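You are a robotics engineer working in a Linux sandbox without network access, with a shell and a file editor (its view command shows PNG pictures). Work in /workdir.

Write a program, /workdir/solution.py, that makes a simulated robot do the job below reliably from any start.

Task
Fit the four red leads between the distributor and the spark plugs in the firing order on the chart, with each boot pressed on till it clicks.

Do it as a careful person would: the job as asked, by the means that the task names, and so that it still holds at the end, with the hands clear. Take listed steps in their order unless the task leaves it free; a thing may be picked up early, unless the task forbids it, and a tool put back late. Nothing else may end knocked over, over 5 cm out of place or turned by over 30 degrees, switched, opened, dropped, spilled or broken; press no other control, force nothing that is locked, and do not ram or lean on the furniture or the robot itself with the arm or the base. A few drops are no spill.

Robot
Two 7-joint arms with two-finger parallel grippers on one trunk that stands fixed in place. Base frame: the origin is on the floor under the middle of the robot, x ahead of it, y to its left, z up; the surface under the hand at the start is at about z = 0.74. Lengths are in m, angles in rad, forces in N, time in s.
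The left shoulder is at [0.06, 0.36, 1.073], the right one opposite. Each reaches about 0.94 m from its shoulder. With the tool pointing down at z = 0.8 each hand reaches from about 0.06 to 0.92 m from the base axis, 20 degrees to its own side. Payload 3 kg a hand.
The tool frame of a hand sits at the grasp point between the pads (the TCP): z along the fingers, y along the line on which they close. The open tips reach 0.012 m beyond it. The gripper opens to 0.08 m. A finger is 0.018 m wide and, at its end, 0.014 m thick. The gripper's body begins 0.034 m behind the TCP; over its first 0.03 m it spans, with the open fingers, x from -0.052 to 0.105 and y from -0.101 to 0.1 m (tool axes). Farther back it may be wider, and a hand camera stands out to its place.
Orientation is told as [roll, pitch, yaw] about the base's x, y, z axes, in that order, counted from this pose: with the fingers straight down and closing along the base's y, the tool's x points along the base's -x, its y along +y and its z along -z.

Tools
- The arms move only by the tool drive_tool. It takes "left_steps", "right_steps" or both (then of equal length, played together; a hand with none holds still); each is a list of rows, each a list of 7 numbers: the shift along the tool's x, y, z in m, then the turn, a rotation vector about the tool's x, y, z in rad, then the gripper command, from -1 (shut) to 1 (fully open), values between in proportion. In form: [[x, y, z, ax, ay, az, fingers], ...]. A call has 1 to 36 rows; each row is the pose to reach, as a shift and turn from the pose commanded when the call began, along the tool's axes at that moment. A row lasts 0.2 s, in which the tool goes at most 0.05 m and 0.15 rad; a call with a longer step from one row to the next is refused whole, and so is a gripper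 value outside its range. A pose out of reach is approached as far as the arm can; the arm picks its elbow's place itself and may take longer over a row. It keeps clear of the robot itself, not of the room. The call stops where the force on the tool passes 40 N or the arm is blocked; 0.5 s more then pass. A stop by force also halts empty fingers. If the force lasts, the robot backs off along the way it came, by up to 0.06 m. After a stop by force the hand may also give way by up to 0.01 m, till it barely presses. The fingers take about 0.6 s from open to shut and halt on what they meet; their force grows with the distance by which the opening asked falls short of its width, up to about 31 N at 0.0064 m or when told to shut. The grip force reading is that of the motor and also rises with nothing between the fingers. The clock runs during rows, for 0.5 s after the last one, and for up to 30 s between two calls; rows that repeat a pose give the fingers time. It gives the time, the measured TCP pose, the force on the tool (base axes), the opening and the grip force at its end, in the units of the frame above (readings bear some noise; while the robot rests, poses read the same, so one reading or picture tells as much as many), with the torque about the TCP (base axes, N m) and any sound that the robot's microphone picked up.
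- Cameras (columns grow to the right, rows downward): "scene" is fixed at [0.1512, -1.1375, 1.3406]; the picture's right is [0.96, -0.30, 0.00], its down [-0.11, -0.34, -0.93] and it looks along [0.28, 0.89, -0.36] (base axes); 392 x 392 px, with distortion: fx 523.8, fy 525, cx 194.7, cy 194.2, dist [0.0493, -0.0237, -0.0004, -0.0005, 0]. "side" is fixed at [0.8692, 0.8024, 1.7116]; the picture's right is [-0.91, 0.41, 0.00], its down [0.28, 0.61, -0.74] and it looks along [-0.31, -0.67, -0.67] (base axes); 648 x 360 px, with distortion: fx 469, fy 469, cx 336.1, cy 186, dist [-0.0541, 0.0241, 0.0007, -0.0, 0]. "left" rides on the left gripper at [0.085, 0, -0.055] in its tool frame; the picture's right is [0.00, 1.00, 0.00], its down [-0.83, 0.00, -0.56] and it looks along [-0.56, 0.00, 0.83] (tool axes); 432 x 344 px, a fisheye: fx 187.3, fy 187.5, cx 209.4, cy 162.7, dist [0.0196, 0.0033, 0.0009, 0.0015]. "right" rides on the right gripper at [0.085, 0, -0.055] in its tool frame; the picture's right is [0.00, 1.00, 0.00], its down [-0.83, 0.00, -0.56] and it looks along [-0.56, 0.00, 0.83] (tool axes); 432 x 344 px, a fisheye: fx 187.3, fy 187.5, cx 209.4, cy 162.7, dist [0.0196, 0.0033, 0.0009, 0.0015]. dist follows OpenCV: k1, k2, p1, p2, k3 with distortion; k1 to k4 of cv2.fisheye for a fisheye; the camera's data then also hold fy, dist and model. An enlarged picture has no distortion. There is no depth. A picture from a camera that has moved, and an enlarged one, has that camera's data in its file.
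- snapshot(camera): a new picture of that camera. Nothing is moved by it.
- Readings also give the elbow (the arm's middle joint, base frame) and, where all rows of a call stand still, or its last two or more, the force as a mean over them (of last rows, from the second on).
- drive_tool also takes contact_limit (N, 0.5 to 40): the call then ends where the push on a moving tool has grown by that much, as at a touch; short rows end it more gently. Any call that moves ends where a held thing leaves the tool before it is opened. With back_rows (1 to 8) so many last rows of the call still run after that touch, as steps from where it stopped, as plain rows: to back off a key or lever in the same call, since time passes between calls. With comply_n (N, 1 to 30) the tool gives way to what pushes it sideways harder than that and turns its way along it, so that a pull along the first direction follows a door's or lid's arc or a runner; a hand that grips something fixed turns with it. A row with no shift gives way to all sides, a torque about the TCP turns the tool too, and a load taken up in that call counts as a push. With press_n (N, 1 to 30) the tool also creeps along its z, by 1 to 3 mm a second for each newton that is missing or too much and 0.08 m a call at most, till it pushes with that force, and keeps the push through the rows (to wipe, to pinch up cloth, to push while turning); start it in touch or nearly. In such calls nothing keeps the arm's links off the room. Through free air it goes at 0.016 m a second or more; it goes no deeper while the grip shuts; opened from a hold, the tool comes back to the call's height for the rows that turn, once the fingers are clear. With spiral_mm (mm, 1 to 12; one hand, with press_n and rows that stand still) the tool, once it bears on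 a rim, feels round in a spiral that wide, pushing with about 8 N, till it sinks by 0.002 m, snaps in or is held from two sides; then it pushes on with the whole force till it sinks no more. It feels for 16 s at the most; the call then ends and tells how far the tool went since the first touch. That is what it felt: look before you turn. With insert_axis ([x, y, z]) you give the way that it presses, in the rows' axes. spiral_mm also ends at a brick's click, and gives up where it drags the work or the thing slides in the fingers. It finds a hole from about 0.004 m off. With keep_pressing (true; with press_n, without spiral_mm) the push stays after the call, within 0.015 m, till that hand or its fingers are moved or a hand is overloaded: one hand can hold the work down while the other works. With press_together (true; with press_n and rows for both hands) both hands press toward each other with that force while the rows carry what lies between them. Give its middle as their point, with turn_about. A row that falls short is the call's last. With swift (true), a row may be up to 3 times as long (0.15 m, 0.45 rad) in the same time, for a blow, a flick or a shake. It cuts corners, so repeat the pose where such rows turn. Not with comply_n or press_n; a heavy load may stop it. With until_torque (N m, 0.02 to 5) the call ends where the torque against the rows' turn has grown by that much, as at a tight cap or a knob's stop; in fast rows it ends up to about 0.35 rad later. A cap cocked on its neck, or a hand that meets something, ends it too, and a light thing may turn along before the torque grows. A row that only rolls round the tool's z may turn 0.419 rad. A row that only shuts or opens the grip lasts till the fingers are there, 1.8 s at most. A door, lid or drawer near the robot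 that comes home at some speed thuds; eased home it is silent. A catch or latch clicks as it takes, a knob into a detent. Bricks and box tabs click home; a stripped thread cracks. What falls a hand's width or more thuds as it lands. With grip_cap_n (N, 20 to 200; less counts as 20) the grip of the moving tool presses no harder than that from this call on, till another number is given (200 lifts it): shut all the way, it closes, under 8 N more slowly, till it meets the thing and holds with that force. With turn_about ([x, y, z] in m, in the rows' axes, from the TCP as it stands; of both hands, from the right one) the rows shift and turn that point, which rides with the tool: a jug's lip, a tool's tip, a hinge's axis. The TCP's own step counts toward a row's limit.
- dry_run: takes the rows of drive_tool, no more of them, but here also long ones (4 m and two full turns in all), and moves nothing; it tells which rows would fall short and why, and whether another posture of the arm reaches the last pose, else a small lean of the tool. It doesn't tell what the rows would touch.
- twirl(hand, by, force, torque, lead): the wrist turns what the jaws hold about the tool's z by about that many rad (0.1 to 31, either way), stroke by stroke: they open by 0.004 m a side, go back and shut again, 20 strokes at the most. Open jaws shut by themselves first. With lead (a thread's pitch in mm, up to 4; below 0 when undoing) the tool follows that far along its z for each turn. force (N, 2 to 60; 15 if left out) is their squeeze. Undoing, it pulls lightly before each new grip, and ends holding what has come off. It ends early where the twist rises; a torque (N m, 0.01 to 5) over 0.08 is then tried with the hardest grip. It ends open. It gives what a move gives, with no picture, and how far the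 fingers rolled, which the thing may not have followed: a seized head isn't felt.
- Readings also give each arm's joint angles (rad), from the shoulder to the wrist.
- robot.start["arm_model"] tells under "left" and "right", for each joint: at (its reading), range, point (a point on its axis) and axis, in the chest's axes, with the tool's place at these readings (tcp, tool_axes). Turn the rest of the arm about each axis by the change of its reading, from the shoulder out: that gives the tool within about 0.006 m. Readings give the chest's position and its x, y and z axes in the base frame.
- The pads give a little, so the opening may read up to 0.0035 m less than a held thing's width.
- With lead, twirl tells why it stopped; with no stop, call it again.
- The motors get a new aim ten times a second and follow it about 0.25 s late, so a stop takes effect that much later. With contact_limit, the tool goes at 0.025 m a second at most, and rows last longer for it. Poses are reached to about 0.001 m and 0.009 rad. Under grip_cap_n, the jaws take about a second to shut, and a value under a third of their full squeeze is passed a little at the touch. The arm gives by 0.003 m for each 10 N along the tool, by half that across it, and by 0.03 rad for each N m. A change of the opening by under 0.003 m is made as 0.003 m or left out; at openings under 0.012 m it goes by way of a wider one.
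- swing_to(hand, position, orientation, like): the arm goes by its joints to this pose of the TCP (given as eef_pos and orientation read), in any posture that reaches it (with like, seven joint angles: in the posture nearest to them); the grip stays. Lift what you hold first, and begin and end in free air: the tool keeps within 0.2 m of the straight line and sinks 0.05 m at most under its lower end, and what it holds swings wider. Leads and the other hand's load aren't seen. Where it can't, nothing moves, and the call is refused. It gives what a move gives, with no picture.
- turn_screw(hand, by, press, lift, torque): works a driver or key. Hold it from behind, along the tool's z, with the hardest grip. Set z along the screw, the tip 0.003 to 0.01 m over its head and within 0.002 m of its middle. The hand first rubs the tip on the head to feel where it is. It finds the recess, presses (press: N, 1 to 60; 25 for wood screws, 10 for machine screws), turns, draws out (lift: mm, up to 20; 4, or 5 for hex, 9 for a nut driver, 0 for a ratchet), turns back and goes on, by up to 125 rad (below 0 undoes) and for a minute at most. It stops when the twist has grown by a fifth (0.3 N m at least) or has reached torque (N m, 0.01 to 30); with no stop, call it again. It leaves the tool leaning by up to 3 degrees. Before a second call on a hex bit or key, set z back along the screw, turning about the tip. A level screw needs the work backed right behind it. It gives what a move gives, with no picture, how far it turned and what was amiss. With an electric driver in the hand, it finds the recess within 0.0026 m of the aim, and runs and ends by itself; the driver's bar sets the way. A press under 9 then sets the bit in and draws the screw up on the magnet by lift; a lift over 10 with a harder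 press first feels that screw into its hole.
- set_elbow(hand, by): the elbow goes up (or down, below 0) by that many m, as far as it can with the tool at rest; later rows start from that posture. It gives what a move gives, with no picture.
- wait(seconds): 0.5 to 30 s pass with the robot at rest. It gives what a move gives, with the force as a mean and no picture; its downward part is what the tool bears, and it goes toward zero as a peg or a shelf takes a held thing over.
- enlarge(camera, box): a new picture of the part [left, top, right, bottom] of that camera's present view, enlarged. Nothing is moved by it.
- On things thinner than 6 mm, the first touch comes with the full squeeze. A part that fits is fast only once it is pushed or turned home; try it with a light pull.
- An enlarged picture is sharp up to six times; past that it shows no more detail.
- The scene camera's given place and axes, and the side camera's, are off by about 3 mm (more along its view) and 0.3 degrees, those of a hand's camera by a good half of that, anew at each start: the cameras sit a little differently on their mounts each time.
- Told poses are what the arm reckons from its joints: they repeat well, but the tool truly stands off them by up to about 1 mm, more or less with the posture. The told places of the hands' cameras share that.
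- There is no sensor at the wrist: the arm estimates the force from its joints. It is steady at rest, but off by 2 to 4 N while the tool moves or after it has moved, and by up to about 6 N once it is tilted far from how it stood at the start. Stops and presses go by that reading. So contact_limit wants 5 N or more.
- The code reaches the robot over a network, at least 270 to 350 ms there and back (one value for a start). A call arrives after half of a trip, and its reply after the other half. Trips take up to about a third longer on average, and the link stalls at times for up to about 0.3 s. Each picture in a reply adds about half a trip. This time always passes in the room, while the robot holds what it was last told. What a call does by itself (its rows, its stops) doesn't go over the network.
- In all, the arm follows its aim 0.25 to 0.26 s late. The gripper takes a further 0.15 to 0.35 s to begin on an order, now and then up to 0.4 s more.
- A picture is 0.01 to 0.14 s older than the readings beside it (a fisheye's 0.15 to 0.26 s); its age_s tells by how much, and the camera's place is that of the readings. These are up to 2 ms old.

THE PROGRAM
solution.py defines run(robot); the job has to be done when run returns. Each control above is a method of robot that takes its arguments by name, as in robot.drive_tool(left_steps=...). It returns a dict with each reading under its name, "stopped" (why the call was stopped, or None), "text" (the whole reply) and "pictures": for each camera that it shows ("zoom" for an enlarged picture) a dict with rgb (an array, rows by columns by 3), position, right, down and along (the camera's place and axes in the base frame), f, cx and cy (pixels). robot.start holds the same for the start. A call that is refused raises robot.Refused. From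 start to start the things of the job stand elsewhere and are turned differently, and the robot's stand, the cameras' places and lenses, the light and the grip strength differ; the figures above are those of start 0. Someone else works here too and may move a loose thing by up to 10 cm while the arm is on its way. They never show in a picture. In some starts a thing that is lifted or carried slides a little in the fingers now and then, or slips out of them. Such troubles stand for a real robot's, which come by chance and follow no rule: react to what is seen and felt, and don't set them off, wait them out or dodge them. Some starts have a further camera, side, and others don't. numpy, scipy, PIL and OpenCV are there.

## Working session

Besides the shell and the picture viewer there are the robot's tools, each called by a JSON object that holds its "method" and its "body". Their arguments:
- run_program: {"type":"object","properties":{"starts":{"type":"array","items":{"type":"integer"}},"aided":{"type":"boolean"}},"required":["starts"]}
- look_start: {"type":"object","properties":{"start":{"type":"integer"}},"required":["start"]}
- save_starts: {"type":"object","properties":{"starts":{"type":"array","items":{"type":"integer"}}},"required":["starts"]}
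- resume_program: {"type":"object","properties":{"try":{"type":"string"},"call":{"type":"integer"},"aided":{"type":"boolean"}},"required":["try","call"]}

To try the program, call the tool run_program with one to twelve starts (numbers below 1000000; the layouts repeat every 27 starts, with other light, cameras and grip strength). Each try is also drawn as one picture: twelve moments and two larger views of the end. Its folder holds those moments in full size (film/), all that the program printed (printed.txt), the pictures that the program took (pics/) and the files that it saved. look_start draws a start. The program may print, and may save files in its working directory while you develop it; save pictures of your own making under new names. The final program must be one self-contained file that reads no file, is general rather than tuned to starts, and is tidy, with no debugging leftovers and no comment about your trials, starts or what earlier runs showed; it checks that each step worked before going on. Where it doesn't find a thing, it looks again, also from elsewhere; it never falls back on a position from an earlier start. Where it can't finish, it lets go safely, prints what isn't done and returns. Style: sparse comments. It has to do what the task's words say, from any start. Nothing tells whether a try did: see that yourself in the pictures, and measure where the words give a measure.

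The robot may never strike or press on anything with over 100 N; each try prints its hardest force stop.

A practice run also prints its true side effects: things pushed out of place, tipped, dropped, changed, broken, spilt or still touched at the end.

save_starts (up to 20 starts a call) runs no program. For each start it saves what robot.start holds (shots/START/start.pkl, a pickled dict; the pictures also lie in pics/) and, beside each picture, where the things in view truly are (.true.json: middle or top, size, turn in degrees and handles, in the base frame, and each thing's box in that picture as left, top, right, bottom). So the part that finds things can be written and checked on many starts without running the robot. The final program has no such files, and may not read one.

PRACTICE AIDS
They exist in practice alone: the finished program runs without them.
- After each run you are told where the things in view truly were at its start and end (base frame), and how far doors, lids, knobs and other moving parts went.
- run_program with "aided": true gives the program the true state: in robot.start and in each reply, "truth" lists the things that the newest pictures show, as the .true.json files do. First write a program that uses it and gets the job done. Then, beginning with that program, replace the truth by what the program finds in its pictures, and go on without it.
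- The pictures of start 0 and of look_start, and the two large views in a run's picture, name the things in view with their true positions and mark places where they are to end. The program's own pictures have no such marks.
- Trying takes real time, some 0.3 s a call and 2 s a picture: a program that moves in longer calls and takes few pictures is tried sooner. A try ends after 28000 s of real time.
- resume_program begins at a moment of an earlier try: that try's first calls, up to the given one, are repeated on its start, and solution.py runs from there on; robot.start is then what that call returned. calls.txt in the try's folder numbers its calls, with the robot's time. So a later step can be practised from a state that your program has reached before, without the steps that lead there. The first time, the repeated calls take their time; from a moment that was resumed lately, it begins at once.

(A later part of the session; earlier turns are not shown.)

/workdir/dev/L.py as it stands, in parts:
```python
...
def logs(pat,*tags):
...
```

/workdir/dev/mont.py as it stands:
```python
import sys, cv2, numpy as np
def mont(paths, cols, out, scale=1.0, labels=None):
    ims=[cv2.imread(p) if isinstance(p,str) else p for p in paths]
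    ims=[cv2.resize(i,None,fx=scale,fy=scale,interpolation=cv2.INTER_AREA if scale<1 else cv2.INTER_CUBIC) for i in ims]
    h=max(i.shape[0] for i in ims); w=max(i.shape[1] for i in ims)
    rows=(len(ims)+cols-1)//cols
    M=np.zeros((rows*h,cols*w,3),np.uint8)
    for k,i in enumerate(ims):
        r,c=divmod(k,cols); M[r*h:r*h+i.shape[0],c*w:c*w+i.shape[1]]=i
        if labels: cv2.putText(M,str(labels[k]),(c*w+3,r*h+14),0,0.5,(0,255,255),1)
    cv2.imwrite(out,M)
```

```bash
cd /workdir; cat src/d_site.py src/e_stance.py; cat dev/x9.py dev/inject.py dev/hook.py dev/build.sh
```

```text
def balls(points, radius):
    points = np.reshape(points, (-1, 3))
    return np.column_stack([points, np.full(len(points), radius)])


def boot_balls(boot):
    return np.vstack([balls(boot.at(np.linspace(0.018, 0.042, 5)), BOOT_RADIUS),
                      balls(boot.at(np.array([0.003, 0.009])), 0.006)])


def hand_balls(pose, gap):
    spots = [grid(*(line([a], [b], 0.02)[:, 0] for a, b in zip(*box))).reshape(-1, 3) for box in hand_boxes(gap)]
    return balls(pose.out(np.vstack(spots)), 0.003)


def wrist_joint(pose, shoulder):
    """The middle and the axis of the wrist's joint, which stands out toward the elbow."""
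    centre, axis = pose.backed(0.207).p, pose.R[:, 2]
    out = unit(across(shoulder + 0.3 * Z - centre, axis))
    return centre + 0.088 * out, np.cross(axis, out)


def wrist_room(pose, shoulder, obstacles):
    middle, axis = wrist_joint(pose, shoulder)
    spine = middle + np.outer(np.arange(-0.02, 0.11, 0.02), axis)
    return (norm(obstacles[:, None, :3] - spine).min(1) - obstacles[:, 3] - 0.055).min(initial=0.05)


def within_reach(pose, shoulder):
    """The pose, drawn toward the shoulder as far as the arm's length demands."""
    span = wrist_joint(pose, shoulder)[0] - shoulder
    return pose.shifted(-max(norm(span) - ARM_LENGTH, 0) * unit(span))


def room(poses, gap, obstacles):
    """The least distance from the hand at these poses to the obstacles, up to 5 cm."""
    boxes = hand_boxes(gap)
    middle, half = boxes.mean(1), (boxes[:, 1] - boxes[:, 0]) / 2
    least = 0.05
    for pose in poses:
        local = pose.into(obstacles[:, :3])
        near = (np.abs(local - [0.03, 0, -0.17]) < [0.12, 0.14, 0.23]).all(1)
        beyond = np.abs(local[near, None] - middle) - half
        distance = norm(np.maximum(beyond, 0)) + np.minimum(beyond.max(-1), 0)
        least = (distance - obstacles[near, 3:]).min(initial=least)
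    return least


def over_bench(pose, gap):
    boxes = hand_boxes(gap)
    return pose.p[2] + (boxes * pose.R[2]).min(1).sum(1).min() - BENCH


def swept(poses, step=0.02):
    steps = [poses[0]]
    for a, b in zip(poses, poses[1:]):
        count = int(np.ceil(max(norm(b.p - a.p) / step, a.turn_to(b) / 0.2, 0.1)))
        steps += [a.toward(b, k / count) for k in range(1, count + 1)]
    return steps


def arch(one, other):
    """The expected course of a cable between two upright boots."""
    t = np.linspace(0, 1, 41)[:, None]
    for rise in np.arange(0.05, 0.3, 0.005):
        points = ((1 - t) ** 3 * one + 3 * t * (1 - t) ** 2 * (one + rise * Z)
                  + 3 * t * t * (1 - t) * (other + rise * Z) + t ** 3 * other)
        if norm(np.diff(points, axis=0)).sum() > CABLE_LENGTH:
            break
    return points


class Site:
    """What is known of the bench: the head, the chart and the leads fitted so far."""

    def __init__(self, head, chart, wiring):
        self.head, self.chart, self.wiring = head, chart, wiring
        self.tips = head.out(TIPS)
        self.seated = set()
        self.cables = {}
        self.failures = []

    def seat(self, terminal):
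        return Boot(self.tips[terminal] + (BOOT_LENGTH - SEAT_DEPTH) * Z, -Z)

    def spot(self, ahead, left, z):
        return np.array([self.head.p[0] + ahead, self.head.p[1] + left, z])

    def dislike(self, pose):
        """A cost for trying again what has failed from about this pose."""
        return sum(1.5 + 1.5 * (failed.turn_to(pose) < 0.3)
                   for failed in self.failures if norm(failed.p - pose.p) < 0.025)

    @cached_property
    def engine(self):
        hx, hy = HEAD_HALF
        xs, ys = line([-hx], [hx], 0.008)[:, 0], line([-hy], [hy], 0.008)[:, 0]
        ring = np.array([heading(a) for a in np.arange(0, 6.28, 0.2)])
        parts = [balls(grid(xs * 0.88, ys * 0.97, [HEAD_TOP - 0.002]), 0.002),
                 balls(grid([-hx, hx], ys, [0.02, 0.03, 0.04]), 0.001),
                 balls(grid(xs, [-hy, hy], [0.02, 0.03, 0.04]), 0.001),
                 balls(grid([-0.064, 0.064], ys * 1.15, [0.004]), 0.004),
                 balls(grid(xs * 1.28, [-0.206, 0.206], [0.004]), 0.004),
                 balls(grid([-0.038, 0.038], 0.057 * np.arange(-3, 4), [0.051]), 0.007)]
        parts += [balls(ring * radius + z * Z, 0.005) for radius, z in
                  [(0.041, 0.075), (0.041, 0.088), (0.04, 0.101), (0.04, 0.116), (0.025, 0.118)]]
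        parts += [balls(tip - np.outer([0.004, 0.012, 0.02], Z), 0.005) for tip in TIPS]
        parts += [balls(tip - 0.03 * Z, 0.011) for tip in TIPS]
        parts = np.vstack(parts)
        return np.column_stack([self.head.out(parts[:, :3]), parts[:, 3]])

    @cached_property
    def borders(self):
        """The bench beyond these is not looked at, so the hands keep out."""
        return balls(self.head.out(grid(np.arange(-0.3, 0.5, 0.02), [-0.43, 0.43], np.arange(0.01, 0.28, 0.02))), 0.01)

    def hard(self, but=None):
        sheet = on_chart(grid(np.arange(-0.21, 0.211, 0.015), np.arange(0, 0.301, 0.015)))
        prop = grid([0.15, 0.19], [-0.21, 0.21], np.arange(0, 0.2, 0.02))
        parts = [self.engine, balls(self.chart.out(sheet), 0.008), balls(self.chart.out(prop), 0.008)]
        return np.vstack(parts + [boot_balls(self.seat(t)) for t in self.seated if t != but])

    def soft(self):
        return balls(np.vstack([np.zeros((0, 3)), *self.cables.values()]), CABLE_RADIUS)

    def is_open(self, points):
        """Whether a loose boot could be at these points."""
        local = self.head.into(points)
        x, y, z = np.moveaxis(np.abs(local), -1, 0)
        solid = (((x < HEAD_HALF[0]) & (y < HEAD_HALF[1]) & (z < HEAD_TOP))
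                 | ((np.hypot(x, y) < 0.05) & (z < 0.155)))
        x, y, z = np.moveaxis(self.chart.into(points), -1, 0)
        solid |= (np.abs(y) < 0.21) & (z < 0.27) & (x > z / np.tan(CHART_LEAN) - 0.005)
        for terminal in self.seated:
            solid |= norm(points - self.seat(terminal).neck) < 0.018
        return ~solid & (np.abs(local[..., :2]) < [0.35, 0.5]).all(-1) & (local[..., 2] > -0.06)


SLANT = np.radians(37)
HOLD = 0.022
PAD_MIDDLE = 0.002

Lead = namedtuple("Lead", "boot cable score")
Idea = namedtuple("Idea", "cost lead along slant roll skew")
Grasp = namedtuple("Grasp", "cost pose gap lead held spent")


def tightness(distance, wanted):
    return max(0.0, 1 - distance / wanted)


def grasp_on(point, axis, forward, slant):
    R = grip_frame(axis, forward, slant)
    return Pose(point - PAD_MIDDLE * R[:, 2], R)


def cheapest(options, work_out):
    """What work_out makes of sorted options, cheapest first; it may only add to their cost."""
    ready = []
    for number, option in enumerate(options):
        while ready and ready[0][0] <= option.cost:
            yield heappop(ready)[-1]
        for variant, result in enumerate(work_out(option)):
            heappush(ready, (result.cost, number, variant, result))
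    yield from (entry[-1] for entry in sorted(ready))


def loose_leads(site, groups):
    """The leads lying about, once for each end; a score of zero means that its boot was not seen."""
    views, leads = sum(groups, []), []
    fitted = np.array([site.seat(terminal).neck for terminal in site.seated] + [np.zeros(3)])

    def follow(boot, score):
        cable, red = trace_cable(views, boot)
        if red[:15 if score else 24].mean() > 0.5 and norm(cable[:, None] - fitted).min() > 0.02:
            leads.append(Lead(boot, levelled(views, cable), score))
        return cable

    found = sum((find_boots(group, site.is_open) for group in groups), [])
    for score, boot in sorted(found, key=lambda pair: -pair[0]):
        if all(norm(boot.middle - lead.boot.middle) > 0.016 for lead in leads):
            follow(boot, score)
    # A boot in mid-air is doubtful unless the cable from another one leads to it.
    for number, lead in enumerate(leads):
        if lead.boot.middle[2] > BENCH + 0.025 and all(norm(other.cable[-1] - lead.boot.neck) > 0.025 for other in leads):
            leads[number] = lead._replace(score=0.6 * lead.score)
    spots = site.head.out(grid(np.arange(-0.3, 0.3, 0.004), np.arange(-0.45, 0.45, 0.004), [0.005]).reshape(-1, 3))
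    spots = spots[site.is_open(spots) & (sum(view.sample(view.red, spots) > 0.6 for view in views) >= 3)]
    known = [lead.cable for lead in leads]
    for _ in range(4):
        spots = spots[cKDTree(np.vstack([fitted, *known])).query(spots)[0] > 0.018]
        if len(spots) > 15:
            spot = spots[norm(spots - np.median(spots, axis=0)).argmin()]
            known += [spot, follow(cable_end(views, spot), 0)]
    return leads


def lies_on(upper, lower):
    """Whether one lead crosses over another."""
    top, bottom = (np.vstack([lead.boot.at(np.linspace(0.045, 0.005, 9)), lead.cable,
                              (lead.cable[1:] + lead.cable[:-1]) / 2]) for lead in (upper, lower))
    apart, nearest = cKDTree(top[:, :2]).query(bottom[:, :2])
    crossing = apart < 0.005
    return 0 < crossing.mean() < 0.4 and np.median((top[nearest] - bottom)[crossing, 2]) > 0.004


def urgency(site, lead):
    """Leads on the head or over the bench's edge go first, then those that the wrist reaches over the head for."""
    x, y, z = site.head.into(lead.cable).T
    if ((np.abs(x) < HEAD_HALF[0]) & (np.abs(y) < HEAD_HALF[1])).any() or (z < -0.012).sum() > 1:
        return 12
    return 8 * (lead.cable[:, 0].mean() > site.head.p[0])


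def grasp_ideas(site, lead, leads):
    """Ways to take this lead from above, at so many metres along its boot or back along its cable."""
    trust = lead.score or 0.55
    doubt = (8 * tightness(trust, 0.8) - urgency(site, lead) * ramp(trust, 0.58, 0.7)
             + 20 * any(lies_on(other, lead) for other in leads if other.score > 0.58))
    if lead.score:
        doubt_boot = doubt + 1.5 * abs(lead.boot.axis[2]) + 1.5 * max(0.0, abs(lead.boot.axis[0]) - 0.5)
        for along, slant, roll, skew in product((HOLD, 0.034), np.radians([37, 18, 0, -12, -24]),
                                                np.radians([0, -7, 7]), np.radians(np.arange(-39, 40, 13))):
            cost = 0.3 * (along > HOLD) + (slant < SLANT) * (0.7 + 0.5 * abs(slant)) + 2 * abs(roll) + 3 * skew ** 2
            yield Idea(doubt_boot + cost, lead, along, slant, roll, skew)
    for k, skew in product(range(3 if lead.score else 10, 16), np.radians(np.arange(-60, 61, 10))):
        if -0.004 < lead.cable[k, 2] - BENCH < 0.07:
            yield Idea(doubt + 1.5 + 0.1 * k + 2 * skew ** 2, lead, -0.01 * k, 0, 0, skew)


def pick_options(site, leads):
    """Grasps on these leads that the hand has room for, cheapest first."""
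    hard, soft = np.vstack([site.hard(), site.borders]), site.soft()
    loose = np.vstack([balls([], 0)] + [part for lead in leads
                                        for part in (boot_balls(lead.boot), balls(lead.cable, CABLE_RADIUS))])
    others = {id(lead): loose[cKDTree([*lead.cable, *boot_balls(lead.boot)[:, :3]]).query(loose[:, :3])[0] > 0.007]
              for lead in leads}

    def placed(idea):
        lead, spent = idea.lead, max(-idea.along, 0)
        point, axis = lead.boot.at(idea.along), lead.boot.axis
        if spent:
            k = round(spent / 0.01)
            point, axis = lead.cable[k], unit(lead.cable[k - 2] - lead.cable[k + 2])
            if point[2] < BENCH + 0.018:
                point, axis = np.append(point[:2], BENCH + CABLE_RADIUS), unit(across(axis, Z))
        gap = ((0.019 if spent else 0.032) + 0.018 * abs(np.sin(idea.skew))) / np.cos(idea.skew)
        way = turn(Z, idea.skew) @ axis
        pose = grasp_on(point, way, turn(way, idea.roll) @ -Z, idea.slant)
        least = max(0.001 - over_bench(pose, gap), 0)
        for lift in {least, max(least, 0.005)}:
            raised = pose.shifted(lift * Z)
            firm = room([raised], gap, hard) if lift < 0.0085 else 0
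            if firm > 0.001:
                cost = (2 * tightness(firm, 0.015) + 4 * tightness(firm, 0.008) + 40 * lift + site.dislike(raised)
                        + 4 * tightness(room([raised], gap, others[id(lead)]), 0.004))
                held = Boot(point - max(idea.along, 0) * way, way).into(raised)
                yield Grasp(idea.cost + cost, raised, gap, lead, held, spent)

    def reached(grasp):
        path = swept([grasp.pose.shifted(0.01 * Z), grasp.pose.shifted(0.3 * Z)], 0.025)
        if room(path, grasp.gap, hard) > 0.002:
            yield grasp._replace(cost=grasp.cost + 2 * tightness(room(path, grasp.gap, soft), 0.01))

    ideas = sorted((idea for lead in leads for idea in grasp_ideas(site, lead, leads)), key=lambda idea: idea.cost)
    return cheapest(cheapest(ideas, placed), reached)
CARRY_Z = 1.12
SHOW_Z = 1.31
READY = SEAT_DEPTH + 0.016
RELEASE_GAP = 0.027
GOOD_AXIS = np.array([np.cos(SLANT), 0, np.sin(SLANT)])
GOOD_GRIP = Boot(PAD_MIDDLE * Z - HOLD * GOOD_AXIS, GOOD_AXIS)

Stance = namedtuple("Stance", "cost terminal yaw")
Approach = namedtuple("Approach", "top behind ready home")
Showing = namedtuple("Showing", "holder boot eyes catcher yaw")
Pick = namedtuple("Pick", "cost grasp arm way")


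def grip_fault(held):
    """How far from good a grip is, given the boot in tool axes; over 1 it can't be pressed on."""
    pad = PAD_MIDDLE * Z - held.neck
    return max(angle_between(held.axis, GOOD_AXIS) / 0.35, abs(pad @ held.axis - HOLD) / 0.013,
               norm(across(pad, held.axis)) / 0.008)


def holding(held, boot, yaw):
    """The hand's pose that stands the boot it holds upright there, facing along yaw."""
    R = grip_frame(-Z, heading(yaw), 0) @ grip_frame(held.axis, Z, 0).T
    return Pose(boot.mouth - R @ held.mouth, R)


def approach(held, seat, yaw):
    """Hand poses on the way to a seat: overhead, behind it, just over the tip, and home."""
    home = holding(held, seat, yaw)
    behind = home.shifted((READY + 0.027) * Z - 0.05 * heading(yaw))
    return Approach(behind.at_height(CARRY_Z), behind, home.shifted(READY * Z), home)


def overdone(home):
    """A little more than the pose for pressing asks of the arm."""
    return Pose(home.p - 0.008 * Z, home.R @ turn(Y, -0.05))


def showing(held, spent, middle, toward, holder_yaw, catcher_yaw):
    """How one hand lets a lead hang toward the other, with spent metres of its cable behind the grip."""
    neck = np.append(middle[:2], SHOW_Z) - (0.1 - 0.2 * spent) * toward
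    lean = turn(np.cross(Z, toward), np.radians(45 + 300 * spent))
    upright = holding(held, Boot(np.zeros(3), -Z), holder_yaw)
    boot = Boot(neck + (0.187 - 0.35 * spent) * toward - (0.172 - 0.7 * spent) * Z,
                turn(np.cross(toward, Z), np.radians(16 + 200 * spent)) @ -Z)
    forward = heading(catcher_yaw)
    aside = np.cross(Z, forward)
    eyes = [Pose(boot.middle - 0.08 * forward + offset * aside + 0.12 * Z, aimed(catcher_yaw, np.radians(66)))
            for offset in np.array([-0.06, 0.06]) + 0.06 * (aside @ toward)]
    return Showing(Pose(neck + lean @ upright.p, lean @ upright.R), boot, eyes,
                   grasp_on(boot.at(HOLD), boot.axis, forward, SLANT), catcher_yaw)


def stances(site, arm, terminal, held):
    """The directions from which this hand has room to serve the terminal."""
    hard, soft = site.hard(but=terminal), site.soft()
    hard = hard[norm(hard[:, :2] - site.tips[terminal, :2]) < 0.42]
    options = []
    for swing in np.radians(np.arange(-130, 101, 5)):
        yaw = arm.inward - arm.side * swing
        poses = approach(held, site.seat(terminal), yaw)
        if room(poses[2:], RELEASE_GAP, hard) > -0.001:
            path = swept(poses)
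            cost = (4 * tightness(room(path, RELEASE_GAP, hard), 0.008) ** 2 + 0.12 * swing ** 2
                    + 0.5 * tightness(room(path, RELEASE_GAP, soft), 0.01) + site.dislike(poses.home))
            options.append(Stance(cost, terminal, yaw))
    return options


def plan_stances(site, held, ends, shortfall):
    """A stance for each arm that it can reach and that leaves the hands room beside each other."""
    first, second = ends
    pairs = product(*(stances(site, arm, ends[arm], held[arm]) for arm in ends))
    best, unreachable = (np.inf, None), set()
    for one, two in sorted(pairs, key=lambda pair: pair[0].cost + pair[1].cost):
        cost = one.cost + two.cost
        if cost < best[0] and not unreachable & {one, two}:
            moving = approach(held[first], site.seat(one.terminal), one.yaw)
            waiting = approach(held[second], site.seat(two.terminal), two.yaw)
            apart = min(room(moving, RELEASE_GAP, hand_balls(waiting.behind, 0.018)),
                        room(moving[:1], RELEASE_GAP, hand_balls(waiting.top, 0.018)))
            cost += 3 * tightness(apart, 0.05)
            if cost < best[0]:
                plan = {first: one, second: two}
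                short = shortfall({first: moving, second: waiting})
                unreachable |= {plan[arm] for arm in short}
                best = min(best, (cost + 5 * len(short), plan), key=lambda option: option[0])
    if best[1] is None:
        raise Trouble("the hands have no way to these terminals")
    return best[1]

def run(robot):
    s=robot.start; name='left' if s['left_finger_gap']>0.02 or s['left_finger_gap']<0.003 else 'right'
    arm=Arm.__new__(Arm); arm.name=name; arm.boot=None; arm.read(s); arm.opening=0.027; inward=np.pi/2*(1 if name=='right' else -1)
    def shot():
        robot.snapshot(camera=name)
        r=robot.enlarge(camera='scene',box=[70,0,300,230])
        print(arm.pose.p,arm.gap,arm.force,[b['centre'] for b in r.get('truth',[]) if 'boot' in b['name'] and b['centre'][2]>0.9])
    def to(p,**k):
        r=robot.drive_tool(**{name+'_steps':arm.rows(in_step({arm:[p,p,p]},0.02,0.11)[arm])},**k); arm.read(r); print((r['stopped'] or '')[:70],[l[:150] for l in r['text'].split('\n') if 'reach' in l]); shot()
    up=arm.pose.at_height(max(arm.pose.p[2],1.0)); to(up); arm.opening=0.08
    t=Pose(up.p-0.05*heading(inward),aimed(inward,np.radians(115))); to(t)
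    to(t.shifted(-0.09*heading(inward)),contact_limit=10); to(t.shifted(-0.2*heading(inward)+0.05*Z),contact_limit=10)

_IN={'done':set(),'catch':0,'lift':0}
def _slip(job,arm,why):
    note('INJECT',why,arm.name,arm.pose.p)
    arm.opening=arm.gap+0.005; job.rig.send({arm:[arm.pose]*5}); arm.opening=0; job.rig.send({arm:[arm.pose]*3})
    note('INJECTED gap',arm.gap); raise Trouble('the lead slipped out of the fingers')
def _due(job,point):
    n=len(job.site.cables)
    if 'plan' not in _IN:
        rng=np.random.default_rng(int(abs(job.rig.robot.start['left_eef_pos'][0]*1e4+job.rig.robot.start['right_eef_pos'][1]*1e6)))
        _IN['plan']=[rng.choice(_POINTS) if k in _LEADS else None for k in range(5)]; note('INJECT plan',_IN['plan'])
    if n not in _IN['done'] and _IN['plan'][n]==point:
        _IN['done'].add(n); return True
_go,_catch,_both,_press=Job.go,Job.catch,Job.grip_both,Job.press_on
def _go2(s,paths,**k):
    if k.get('slack')==0.04 and not s.holders[0].way_out and _due(s,'high'): _slip(s,s.holders[0],'high')
    return _go(s,paths,**k)
def _both2(s,*a): _IN['catch']=0; return _both(s,*a)
def _catch2(s,holder,shown):
    _IN['catch']+=1
    if _due(s,f"show{_IN['catch']}"): _go(s,{holder:[shown.holder]},step=0.025); _slip(s,holder,'show')
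    return _catch(s,holder,shown)
def _press2(s,arm,stance):
    if len(s.holders)==2:
        if _due(s,'first'): _slip(s,arm,'first')
        if _due(s,'waiting'): _slip(s,s.rig.other(arm),'waiting')
    elif _due(s,'second'): _slip(s,arm,'second')
    return _press(s,arm,stance)
Job.go,Job.catch,Job.grip_both,Job.press_on=_go2,_catch2,_both2,_press2
_POINTS=['high','show1','show2','first','waiting','second']; _LEADS=(1,2,3)


import pickle as _pk, time as _tm
_LOG=[]; _ST={'truth':[], 't':0}
def _fmt(v):
    if isinstance(v,np.ndarray): return '['+' '.join(f'{x*1000:.1f}' if abs(v).max()<0.2 else f'{x:.2f}' for x in v.ravel())+']'
    if isinstance(v,float): return f'{v:.3g}'
    return str(v)
def note(*a):
    with open('notes.txt','a') as f: f.write(f"{_ST['t']:.0f} c{_ST.get('n',0)} "+' '.join(map(_fmt,a))+'\n')
def _slim(v):
    if isinstance(v,View):
        return ('V',dict(rgb=cv2.imencode('.png',np.clip(v.rgb,0,255).astype(np.uint8))[1],hidden=np.packbits(v.hidden),**{k:getattr(v,k) for k in('size','position','axes','focal','centre','model','dist')},truth=getattr(v,'truth',None)))
    if isinstance(v,list): return [_slim(x) for x in v]
    if isinstance(v,Boot): return ('B',*v)
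    if isinstance(v,Pose): return ('P',*v)
    if isinstance(v,Site): return ('S',tuple(v.head),tuple(v.chart),v.wiring,set(v.seated),dict(v.cables))
    return v
def record(tag,**kw):
    if 'site' in kw: _ST['site']=kw['site']
    with open('log.pkl','ab') as f: _pk.dump((tag,{k:_slim(v) for k,v in kw.items()},_ST['truth']),f)
def true_boots(truth):
    ends=[np.array(l['corners'])[k] for l in truth if l['name']=='red plug lead' for k in (0,2)]
    out=[]
    for b in truth:
        if b['name']=='lead boot':
            m=np.array(b['centre']); e=min(ends,key=lambda e:abs(norm(e-m)-0.022)) if ends else m+0.022*Z
            a=unit(m-e) if abs(norm(e-m)-0.022)<0.004 else np.full(3,np.nan)
            out.append((Boot(m-0.024*a,a),m,b['tilt']))
    return out
def true_boot(p):
    return min(true_boots(_ST['truth']),key=lambda b:norm(b[1]-p))[0]
def boot_error(boot,pose=None):
    tb=true_boots(_ST['truth'])
    if not tb: return '-'
    b,m,t=min(tb,key=lambda b:norm(b[1]-boot.middle)); e=boot.middle-m
    return _fmt(e if pose is None else e@pose.R)+f' tilt {np.degrees(np.arccos(min(1,abs(boot.axis[2])))):.0f}/{min(t,180-t)}'
def _links(start,r,name):
    m=start['arm_model'][name]; R=np.eye(3); t=np.array(start['chest position']); P=[]; A=[]
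    for q0,q,p,a in zip(m['at'],r[name+'_joint angles'],m['point'],m['axis']):
        P.append(R@p+t); A.append(R@a); R=R@turn(unit(a),q-q0); t=P[-1]-R@p
    return np.vstack([P[5]+np.outer(np.arange(-0.0,0.09,0.02),A[5]),line(P[5]+0.05*A[5],P[3],0.03)])
def _watch(start,r):
    if 'site' not in _ST or 'left_joint angles' not in r: return
    s=_ST["site"]; h=s.hard()
    for name in ('left','right'):
        L=_links(start,r,name); d=norm(h[:,None,:3]-L).min(1)-h[:,3]-0.052; c=min(d.min(),L[:,2].min()-BENCH-0.052)
        if c<0.015 and abs(c-_ST.get('c'+name,9))>0.004: _ST['c'+name]=c; note('LINK',name,c*1000,h[d.argmin(),:3])
class _Proxy:
    def __init__(s,r): s.r=r; s.start=r.start; s.Refused=r.Refused
    def __getattr__(s,n):
        def call(**kw):
            r=getattr(s.r,n)(**kw); _ST['n']=_ST.get('n',0)+1
            if 't' in r: _ST['t']=r['t']
            _watch(s.start,r)
            if r.get('pictures') and 'truth' in r:
                new=r['truth']; _ST['truth']=new+[b for b in _ST['truth'] if _ST.get('tt')==_ST['t'] and all(b['centre']!=c['centre'] for c in new)]; _ST['tt']=_ST['t']
            if n in('drive_tool','swing_to') and (r['stopped'] and 'spiral_mm' not in kw or 'out of reach' in r['text'] or 'would meet' in r['text']):
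                note('!!',r['stopped'],[l for l in r['text'].split('\n') if 'reach' in l or 'meet' in l])
            return r
        return call
_look=Rig.look
def _look2(s,*a,**k):
    v=_look(s,*a,**k); v.truth=_ST['truth']; return v
Rig.look=_look2
_run=run
def run(robot): _run(_Proxy(robot))
#!/bin/bash
cd /workdir; cat src/*.py > solution.py
for f in "$@"; do cat dev/$f.py >> solution.py; done
python3 -m py_compile solution.py
```

View /workdir/dev/m1.png

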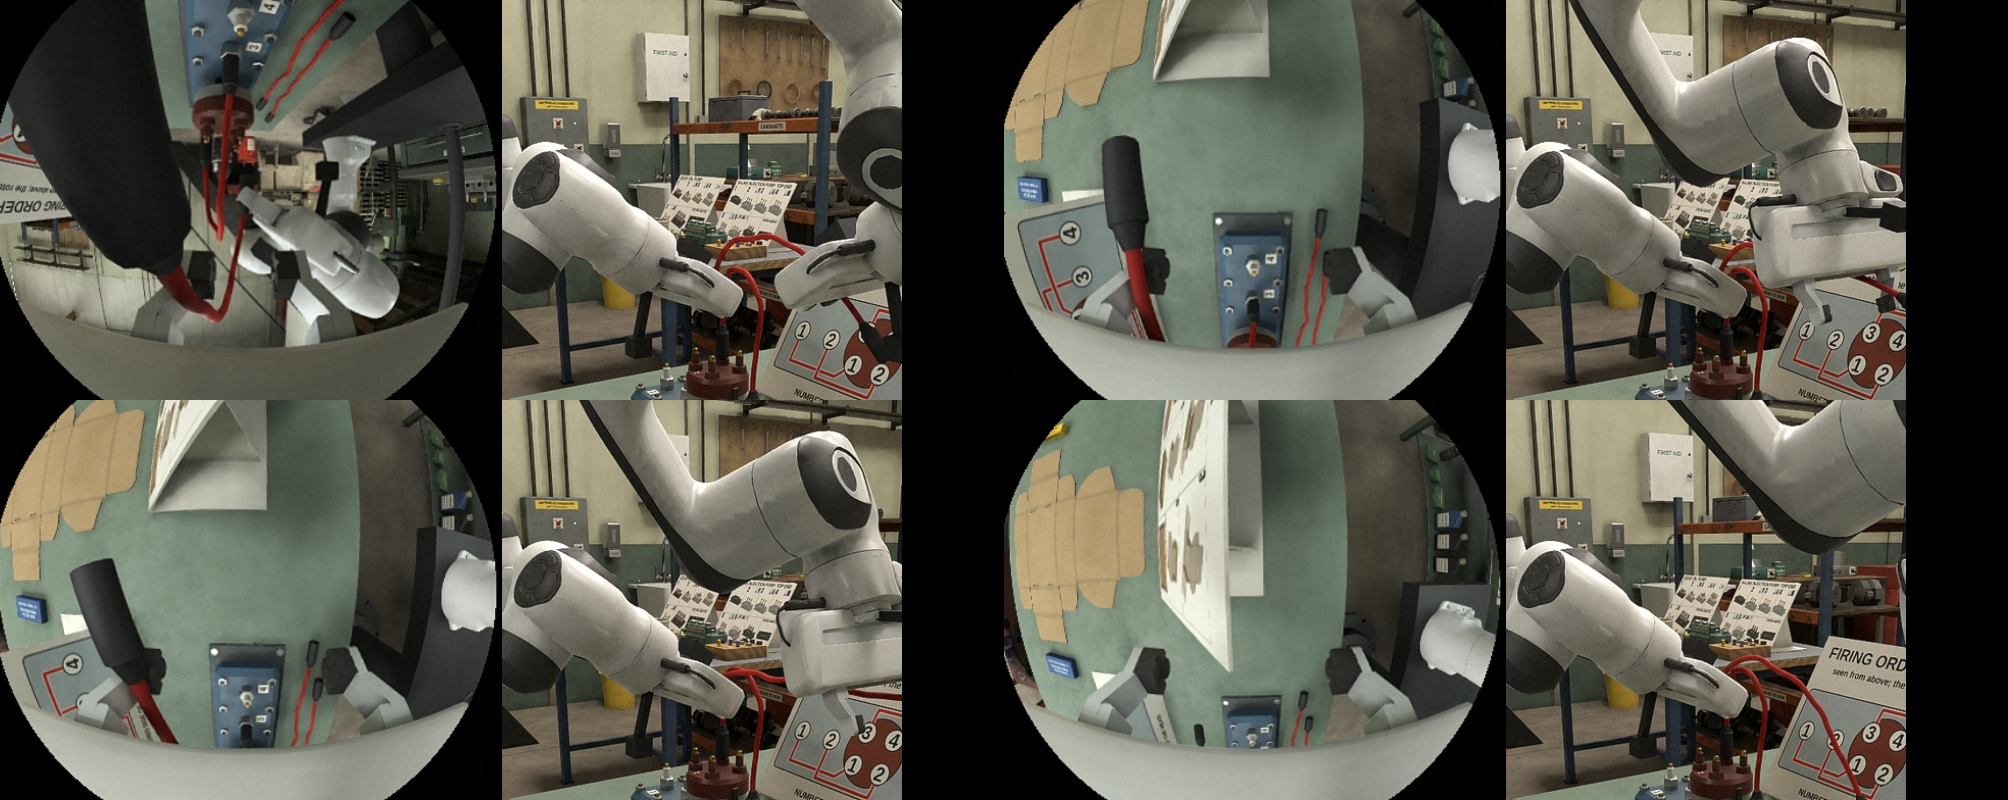

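```bash
cd /workdir; ls runs 2>/dev/null | tail -20; ls; cat dev/n.sh; cat dev/z1.py; cat dev/ed.py
```

```text
030_start24
030_start25
030_start26
030_start6
030_start7
031_start12
032_start12
033_start12
034_start0
034_start1
034_start12
034_start2
034_start3
034_start4
034_start5
034_start6
034_start8
034_start9
035_start5
036_start5
__pycache__
dev
pics
runs
shots
solution.py
src
start0
#!/bin/bash
# n.sh run pattern
for d in /workdir/runs/$1_start*; do echo "== $(basename $d) $(tail -n 1 $d/printed.txt | cut -c1-150)"; grep -E "${2:-.}" $d/notes.txt | cut -c1-${3:-200}; done
import cv2,glob,sys
from mont import mont
fs=sorted(glob.glob(f'/workdir/runs/{sys.argv[1]}/pics/*.png'))
fs=[f for f in fs if not f.split('/')[-1].startswith('000')]
ims=[cv2.resize(im,(int(400*im.shape[1]/im.shape[0]),400)) for im in map(cv2.imread,fs)]
mont(ims,int(sys.argv[2]),'m1.png')
import os
os.chdir('/workdir')
def sub(f,a,b,n=1):
    s=open(f).read(); assert s.count(a)>=1,(f,a); open(f,'w').write(s.replace(a,b) if n==0 else s.replace(a,b,n))
def between(f,a,b,new):
    s=open(f).read(); i=s.index(a); j=s.index(b,i) if b else len(s); open(f,'w').write(s[:i]+new+s[j:])
A,B,C,D,E,M,R=['src/'+n+'.py' for n in 'a_base b_head c_leads d_site e_stance m_rig r_job'.split()]
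```

```bash
cd /workdir; grep -vE "still|dry|LINK" runs/034_start9/notes.txt | cut -c1-220 | sed -n 1,200p | grep -E "plan|push|spiral|TROUBLE|INJECT|!!|pull|restance" | head -70; ls runs/034_start9 runs/034_start9/film
```

```text
25 c20 plan r6@45:0.1 l2@-90:0.0
67 c38 INJECT plan [None, np.str_('show2'), np.str_('first'), np.str_('first'), None]
127 c79 plan r6@90:0.1 l2@-90:0.0
146 c87 spiral [-0.5 1.9 5.0] [-3.80 0.20 -1.60] : it sank and bears again, or is held fro
159 c97 push True 5.0:1 5.0:4 4.9:9 4.6:11 4.1:14 3.8:14 3.5:17 3.0:20 0.8:18 -0.5:35
182 c108 spiral [-0.7 -4.9 7.0] [1.70 0.50 -1.60]  it sank and bears again, or is held from
197 c120 push True 7.0:5 6.7:10 5.9:16 5.1:16 4.6:18 4.1:18 3.6:20 3.3:22 2.8:22 2.0:24 1.0:25 -0.3:25
203 c123 TROUBLE an arm did not get where it was sent
224 c138 plan r7@90:0.0 l3@5:0.4
263 c157 !! stopped in row 4 (left hand): the held thing left the tool; the commanded pose is now the measured one []
263 c157 TROUBLE the lead slipped out of the fingers
288 c172 plan r7@90:0.0 l3@5:0.4
383 c228 plan r7@90:0.0 l3@5:0.4
401 c236 spiral [0.2 0.4 5.5] [-3.10 0.50 -0.50] : it sank and bears again, or is held fro
413 c246 push True 5.5:2 5.5:4 5.5:10 5.1:12 4.8:14 4.8:16 4.3:17 2.2:17 2.1:17 0.1:16
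434 c257 spiral [-0.8 0.9 3.4] [-0.50 0.00 -0.80]  it sank and bears again, or is held from
448 c268 push True 3.4:2 3.4:4 3.3:6 3.3:10 3.0:12 2.7:14 2.3:16 2.3:16 1.9:18 1.5:20 -1.7:15
470 c282 plan l5@-135:0.1 r1@15:0.2
504 c300 !! stopped in row 3 (right hand): the held thing left the tool; the commanded pose is now the measured one []
504 c300 TROUBLE the lead slipped out of the fingers
528 c315 plan l5@-135:0.1 r1@15:0.2
608 c358 INJECT show left [0.56 0.09 1.30]
612 c360 INJECTED gap 0
612 c360 TROUBLE the lead slipped out of the fingers
619 c363 !! None ['left hand out of reach, approached as far as the arm can: row 2 (row 2: the arm is stretched; short by 0.034 m and 0.0 rad)']
636 c375 plan l5@-135:0.1 r1@15:0.2
728 c430 plan l5@-90:0.0 r1@15:0.2
746 c438 spiral [-0.8 -0.2 5.1] [1.20 2.30 -0.60]  it sank and bears again, or is held from
758 c447 push True 5.1:2 5.1:4 5.1:7 5.0:12 4.8:14 4.1:16 3.6:18 3.6:19 0.7:14
768 c455 restance 15 5
782 c462 spiral [2.2 1.0 6.0] [3.20 0.00 -0.10] : it sank and bears again, or is held fro
793 c471 push True 5.9:8 5.9:10 5.6:12 5.2:15 4.7:18 4.2:20 3.7:23 3.4:23 1.1:22
812 c483 plan l4@-90:0.0 r0@-5:0.4
905 c539 plan l4@-90:0.0 r0@0:0.3
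911 c541 INJECT first left [0.55 0.15 0.90]
916 c543 INJECTED gap 0.0083
916 c543 TROUBLE the lead slipped out of the fingers
916 c545 plan l4@-110:1.5 r0@-20:2.4
988 c589 plan l4@-110:1.5 r0@-20:2.3
1008 c597 spiral [-1.0 0.2 3.9] [0.60 0.80 0.10]  it sank and bears again, or is held from
1015 c602 push True 3.9:2 3.9:5 3.9:7 3.7:12 1.1:8
1038 c613 spiral [-0.2 0.4 3.9] [3.60 -1.50 0.30] : it sank and bears again, or is held fro
1050 c622 push True 3.9:3 3.9:5 3.9:10 3.8:13 3.6:15 3.3:17 2.5:19 2.4:21 -0.3:18
runs/034_start9:
calls.txt
film
film.png
log.pkl
notes.txt
pics
printed.txt
solution.py

runs/034_start9/film:
00_0s.png
01_33s.png
02_78s.png
03_117s.png
04_175s.png
05_248s.png
06_348s.png
07_491s.png
08_676s.png
09_792s.png
10_928s.png
11_1078s.png
```

```bash
cd /workdir; cat src/c_leads.py | sed -n 1,190p; cat dev/L.py
```

```text
def sphere(count):
    k = np.arange(count) + 0.5
    z, around = 1 - 2 * k / count, k * np.pi * (3 - np.sqrt(5))
    return np.stack([np.sqrt(1 - z * z) * np.cos(around), np.sqrt(1 - z * z) * np.sin(around), z], -1)


def seen_mean(values, unseen):
    return np.where(np.isfinite(values), values, unseen).mean(-1)


def boot_likeness(views, necks, axes):
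    """From 0 to 1: how far a black boot with a red tail shows at each pose."""
    necks, axes = necks[:, None], axes[:, None]
    body = necks + axes * np.linspace(0.014, 0.042, 5)[:, None]
    tail = necks - axes * np.array([0.004, 0.009, 0.014])[:, None]
    total = weight = 0
    for view in views:
        sight = unit(necks - view.position)
        side, ahead = unit(np.cross(axes, sight)), unit(across(axes, sight))
        inner = np.hstack([body, body + 0.005 * side, body - 0.005 * side, necks + 0.005 * axes])
        beyond = necks + BOOT_LENGTH * axes + ahead * (0.005 + 0.009 * np.abs(axes @ sight.mT))
        outer = np.hstack([body + 0.014 * side, body - 0.014 * side, beyond, beyond, beyond])
        black = view.sample(view.black, inner)
        red = view.sample(view.red, tail)
        red = red * (1 - np.nan_to_num(np.minimum(*(view.sample(view.red, tail + shift * side)
                                                    for shift in (-0.008, 0.008)))))
        rise = view.sample(view.light, outer) - seen_mean(view.sample(view.light, inner), 4)[:, None]
        seen = np.isfinite(black).mean(1) * np.isfinite(red).mean(1)
        total = total + seen * (seen_mean(black, 0.7) ** 2 * seen_mean(red, 0.7)
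                                * (0.4 + 0.6 * seen_mean(ramp(rise, 0.1, 0.45), 0.5)))
        weight = weight + seen
    return total / np.maximum(weight, 2)


def optimise(score, spread, rounds, count=300):
    """Breeds the best rows of parameters from zero on; score also takes the round's number."""
    random = np.random.default_rng(0)
    rows = random.normal(size=(2 * count, len(spread)))
    for number, jitter in enumerate(np.geomspace(0.4, 0.05, rounds)):
        best = rows[np.argsort(-score(rows * spread, number))[:count // 10]]
        one, two, three = best[random.integers(len(best), size=(3, count))]
        noise = random.normal(size=one.shape) * random.uniform(0, jitter, (count, 1))
        rows = np.vstack([best, one + 0.5 * (two - three) + noise])
    return best[0] * spread


def varied(boot, changes):
    """Necks and axes of the boot, shifted by three parameters and leant by three."""
    axes = unit(boot.axis + across(changes[..., 3:6], boot.axis))
    return boot.middle + changes[..., :3] - axes * BOOT_LENGTH / 2, axes


def neck_spots(view):
    """Pixels where a red cable runs into something black."""
    size = max(3, int(view.focal[0] / 50) | 1)
    red = cv2.blur(view.red, (size, size))
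    black = cv2.erode(view.black, np.ones((size - 1, size - 1), np.uint8))
    meeting = cv2.blur(red * cv2.dilate(black, np.ones((3 * size, 3 * size), np.uint8)), (size, size))
    meeting *= cv2.blur(view.black, (2 * size + 1, 2 * size + 1))
    peaks = (meeting == maximum_filter(meeting, 2 * size + 1)) & (meeting > 0.02) & (view.hidden == 0)
    return np.argwhere(peaks)[np.argsort(-meeting[peaks])[:60], ::-1]


def find_boots(views, inside, tries=30):
    """Boots that several views agree on, best first, among the places that inside() admits."""
    seeds = []
    for view in views:
        others = [other for other in views if norm(other.position - view.position) > 0.03]
        for pixel in neck_spots(view):
            points = view.position + np.outer(np.arange(0.08, 0.8, 0.003), view.ray(pixel))
            points = points[inside(points)]
            if len(points):
                near = np.array([other.sample(other.off_red, points) / other.scale(points) for other in others])
                near = seen_mean(np.exp(-(near.T / 0.005) ** 2), 0.5)
                peaks = (near == maximum_filter(near, 3)) & (near > 0.55)
                seeds += list(points[peaks])
    seeds = np.reshape(seeds, (-1, 3))
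    seeds = seeds[np.unique(np.round(seeds / 0.005), axis=0, return_index=True)[1]]
    if not len(seeds):
        return []
    axes = sphere(150)
    middles = seeds[:, None] + 0.025 * axes
    rough = (mean_over(views, "black", middles) + mean_over(views, "black", middles + 0.014 * axes)
             + mean_over(views, "red", seeds[:, None] - 0.01 * axes))
    seed, axis = np.unravel_index(np.argsort(-rough, axis=None)[:6000], rough.shape)
    necks, axes = seeds[seed], axes[axis]
    scores = boot_likeness(views, necks, axes)
    found = []
    for _ in range(tries):
        best = scores.argmax()
        if scores[best] < 0.15:
            break
        boot = Boot(necks[best], axes[best])
        scores[(norm(necks - boot.neck) < 0.012) & (axes @ boot.axis > 0.8)] = 0
        boot, match = search_boot(views, boot, [0.004] * 3 + [0.15] * 3, 150)
        found.append((match * boot_likeness(views, boot.neck[None], boot.axis[None])[0] ** 0.5, boot))
    boots = []
    for score, boot in sorted(found, key=lambda pair: -pair[0]):
        if score > 0.4 and not any(overlap(views, boot, other) for _, other in boots):
            boots.append((score, boot))
    return [(score, settled(views, boot)) for score, boot in boots if inside(boot.neck)]


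def settled(views, boot):
    """The boot fitted exactly, lying flat on the bench if the pictures allow it."""
    boot, match = fit_boot(views, boot, [0.003] * 3 + [0.08] * 3)
    rest = BENCH + BOOT_RADIUS
    if abs(boot.middle[2] - rest) > 0.025 or abs(boot.axis[2]) > 0.5:
        return boot
    eye = np.mean([view.position for view in views], axis=0)
    sights = boot.at(np.array([0, BOOT_LENGTH])) - eye
    neck, mouth = eye + sights * (rest - eye[2]) / sights[:, 2:]
    flat, flat_match = fit_boot(views, Boot(neck, unit(mouth - neck)), [0.003, 0.003, 0.0002, 0.08, 0.08, 0.005])
    return flat if flat_match > match - 0.06 else boot


def overlap(views, boot, other):
    """Whether two boots are one and the same in half of the views."""
    same = [norm(view.project(other.at(np.linspace(0, BOOT_LENGTH, 9))) - view.project(boot.middle)).min()
            < BOOT_RADIUS * view.scale(other.middle) for view in views]
    return np.mean(same) >= 0.5


SIDE_STATIONS = np.array([0.003, 0.006, 0.009, *np.linspace(0.015, 0.0455, 9)])
RIM_ARC, JOINT_ARC = np.linspace(-0.9, 0.9, 9), np.linspace(-0.6, 0.6, 7)
IS_JOINT = np.repeat([False, True], [2 * len(SIDE_STATIONS) + len(RIM_ARC), len(JOINT_ARC)])


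def outline(eye, necks, axes, swell=0.0):
    """Points on the sides, rim and cable joint of boots as seen from eye, and their outward directions."""
    necks, axes = necks[..., None, :], axes[..., None, :]
    along, rim_arc, joint_arc = SIDE_STATIONS[:, None], RIM_ARC[:, None], JOINT_ARC[:, None]
    radius = np.where(along < 0.012, 0.0043 + 0.29 * along, BOOT_RADIUS + swell)
    centres, mouths = necks + along * axes, necks + BOOT_LENGTH * axes
    sight = unit(mouths - eye)
    side, near = unit(np.cross(axes, sight)), unit(across(-sight, axes))
    away = np.sum(sight * axes, -1, keepdims=True)
    points = [centres + radius * side, centres - radius * side,
              mouths + 0.0084 * (np.sin(rim_arc) * side + np.sign(away) * np.cos(rim_arc) * near),
              necks + 0.0039 * (np.sin(joint_arc) * side + np.cos(joint_arc) * near)]
    outward = [side + 0 * along, -side + 0 * along,
               unit(np.cos(rim_arc) * unit(across(axes, sight)) + np.abs(away) * np.sin(rim_arc) * side),
               -unit(across(axes, unit(necks - eye))) + 0 * joint_arc]
    return np.concatenate(points, -2), np.concatenate(outward, -2)


def edge_match(views, necks, axes, reach):
    """From 0 to 1: how much of each boot's outline lies within reach of a fitting edge."""
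    total = weight = 0
    for view in views:
        points, outward = outline(view.position, necks, axes)
        step = outward * max(reach, 1.3 / view.scale(necks.mean(0)))
        inner, deep, outer = points - step, points - step - 0.002 * outward, points + step
        shade = np.maximum(view.sample(view.light, inner), view.sample(view.light, deep) - 0.1)
        edge = ramp(view.sample(view.light, outer) - shade, 0.0, 0.25) * (1 - view.sample(view.red, deep))
        edge[:, IS_JOINT] = view.sample(view.red, outer[:, IS_JOINT]) - view.sample(view.red, inner[:, IS_JOINT])
        total, weight = total + np.nansum(edge, 1), weight + np.isfinite(edge).sum(1)
    return total / np.maximum(weight, 0.6 * len(IS_JOINT) * min(len(views), 2))


def search_boot(views, boot, spread, count=400):
    """The boot's pose, sought widely about the given one, and how well its outline matches."""
    reaches = np.geomspace(0.003, 0.0005, 10)

    def score(rows, number):
        return edge_match(views, *varied(boot, rows), reaches[number]) - 0.002 * norm(rows / spread) ** 2

    found = varied(boot, optimise(score, spread, len(reaches), count)[None])
    return Boot(*(part[0] for part in found)), edge_match(views, *found, reaches[-1])[0]


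def fit_boot(views, boot, spread):
    """As search_boot, and then drawn exactly onto the edges."""
    rough, match = search_boot(views, boot, spread)
    spread = np.array([*spread, 0.0001])
    start = np.array([*(rough.middle - boot.middle), *(rough.axis / (rough.axis @ boot.axis) - boot.axis), 0])
    edges = []
    for view in views:
        points, outward = outline(view.position, *rough)
        pixel = 1 / view.scale(rough.middle)
        offsets = np.linspace(-1, 1, 21) * max(0.001, 2 * pixel)
        probes = points[:, None] + outward[:, None] * offsets[:, None]
        inner, outer = (probes + shift * pixel * outward[:, None] for shift in (-1, 1))
        dark, redder = view.sample(view.grey, inner), view.smooth[0] - view.smooth[1]
        rise = (view.sample(view.grey, outer) - dark) / (dark.min(1, keepdims=True) + 30)
        rise[IS_JOINT] = (view.sample(redder, outer[IS_JOINT]) - view.sample(redder, inner[IS_JOINT])) / 40
        rise = np.nan_to_num(rise) * np.isfinite(rise).all(1, keepdims=True)
        peak = np.maximum(rise - 0.6 * rise.max(1, keepdims=True), 0)
        found = points + outward * ((peak @ offsets) / (peak.sum(1) + 1e-9))[:, None]
        edges.append((view.position, found, outward * ramp(rise.max(1), 0.05, 0.2)[:, None] / max(pixel, 0.0002)))
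import sys,glob,json,pickle,time,os
sys.path.insert(0,'/workdir/dev')
exec(''.join(open(f).read() for f in sorted(glob.glob('/workdir/src/*.py'))))
from mont import mont
from itertools import islice
np.set_printoptions(precision=4,suppress=True,linewidth=200)
def loadv(path):
    c=json.load(open(path[:-4]+'.json')); c['rgb']=cv2.imread(path)[:,:,::-1].copy(); v=View(c); v.path=path; return v
def startof(k): return pickle.load(open(f'/workdir/shots/{k}/start.pkl','rb'))
def truthof(k):
    t={}
    for f in glob.glob(f'/workdir/shots/{k}/pics/*.true.json'):
        j=json.load(open(f))
        for b in (j if isinstance(j,list) else j.get('things',[])): t[(b['name'],tuple(b['centre']))]=b
    return list(t.values())
def bgr(v): return np.ascontiguousarray(v.rgb[:,:,::-1].astype(np.uint8))
def dots(im,v,P,col=(0,255,255),r=1,s=1):
    for u in v.project(np.reshape(P,(-1,3))):
        if np.isfinite(u).all() and abs(u).max()<5000: cv2.circle(im,(int((u[0]+.5)*s*16-8),int((u[1]+.5)*s*16-8)),r*16,col,-1,cv2.LINE_AA,4)
    return im
def runviews(run):
    d=glob.glob(f'/workdir/runs/{run}')[0]+'/pics/'
    P={}
    for f in sorted(glob.glob(d+'*.png')):
        if not os.path.exists(f[:-4]+'.json'): continue
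        c=json.load(open(f[:-4]+'.json')); c['rgb']=cv2.imread(f)[:,:,::-1].copy(); P[os.path.basename(f)[:-4]]=c
    G={n:white_balance(P['000_'+n]) for n in ('left','right','scene','side') if '000_'+n in P}
    out={}
    for n,c in P.items():
        cam=n[4:] if n[4:]!='zoom' else c.get('camera',c.get('of'))
        out[n]=View(c,G.get(cam,(G['left']+G['right'])/2)); out[n].name=n
    return out
def selfhide(v,gap=0.08):
    A=np.array([[0,1,0],[-0.829,0,-0.559],[-0.559,0,0.829]]); R=v.axes.T@A; U,_,W=np.linalg.svd(R); R=U@W
    v.tool=Pose(v.position-R@[0.085,0,-0.055],R); v.hide_hand(v.tool,gap,9); return v
def tri(obs):
    A=np.zeros((3,3)); b=np.zeros(3)
    for v,uv in obs:
        d=v.ray(uv); M=np.eye(3)-np.outer(d,d); A+=M; b+=M@v.position
    return np.linalg.solve(A,b)
KS=(0,1,2,3,6,7,12,13,16,19,20,21)
def surveyviews(k):
    V=runviews(f'013_start{k}'); N=[n for n in V if n[:3]!='000']
    names=['oL','oR','cL','hL','cR','hR','aL','zL','aR','zR','bL','bR','scene']
    W={a:V[n] for a,n in zip(names,N)}
    for a in names[:-1]: selfhide(W[a])
    return W
exec(open('/workdir/dev/hook.py').read().split('class _Proxy')[0])
def _fat(v):
    if isinstance(v,list): return [_fat(x) for x in v]
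    if isinstance(v,tuple) and v and isinstance(v[0],str):
        if v[0]=='V':
            w=View.__new__(View); w.__dict__.update(v[1]); w.rgb=cv2.imdecode(w.rgb,1).astype(np.float32); w.hidden=np.unpackbits(w.hidden)[:w.rgb[...,0].size].reshape(w.rgb.shape[:2]); return w
        if v[0]=='B': return Boot(*v[1:])
        if v[0]=='P': return Pose(*v[1:])
        if v[0]=='S':
            s=Site(Pose(*v[1]),Pose(*v[2]),v[3]); s.seated=v[4]; s.cables=v[5]; return s
    return v
def logs(pat,*tags):
    for f in sorted(glob.glob(f'/workdir/runs/{pat}/log.pkl')+glob.glob(f'/workdir/runs/{pat}/*/log.pkl')):
        with open(f,'rb') as fh:
            i=0
            while True:
                try: tag,kw,truth=pickle.load(fh)
                except EOFError: break
                if tag in tags:
                    d={k:_fat(v) for k,v in kw.items()}; d.update(tag=tag,truth=truth,run=f.split('/')[3].replace('start',''),i=i); i+=1
                    yield type('E',(),d)
__all__=[n for n in globals() if not n.startswith('__')]
```

```bash
cd /workdir/dev; python3 - <<'E'
from L import *
last=None
for e in logs('034_start9','bare','leads','close','hang','grip'):
    b=[(x['centre'],x['tilt']) for x in e.truth if x['name']=='lead boot' and abs(x['centre'][1]+0.135)<0.01 and 0.82<x['centre'][2]<0.86]
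    if b and b!=last: print(e.tag,e.i,b); last=b
E
sed -n 118,126p ../runs/034_start9/calls.txt | cut -c1-250; sed -n 1,400p ../runs/034_start9/notes.txt | awk '$1>=160 && $1<=215' | cut -c1-200
```

```text
grip 8 [([0.55, -0.135, 0.837], 1)]
bare 10 [([0.55, -0.135, 0.837], 0)]
bare 24 [([0.55, -0.136, 0.837], 2)]
118 194.7 s drive_tool
119 195.9 s drive_tool
120 197.2 s drive_tool
121 198.4 s drive_tool
122 200.7 s drive_tool
123 203.2 s drive_tool
124 204.4 s drive_tool
125 206.8 s drive_tool
126 208.1 s drive_tool
169 c103 grip left 0.865 fault 0.34 err [-1.6 0.9 1.8] tilt 1/8
171 c105 grip left 0.785 fault 0.438 err [-1.9 0.9 2.6] tilt 1/9
182 c108 spiral [-0.7 -4.9 7.0] [1.70 0.50 -1.60]  it sank and bears again, or is held from
197 c120 push True 7.0:5 6.7:10 5.9:16 5.1:16 4.6:18 4.1:18 3.6:20 3.3:22 2.8:22 2.0:24 1.0:25 -0.3:25
203 c123 TROUBLE an arm did not get where it was sent
```

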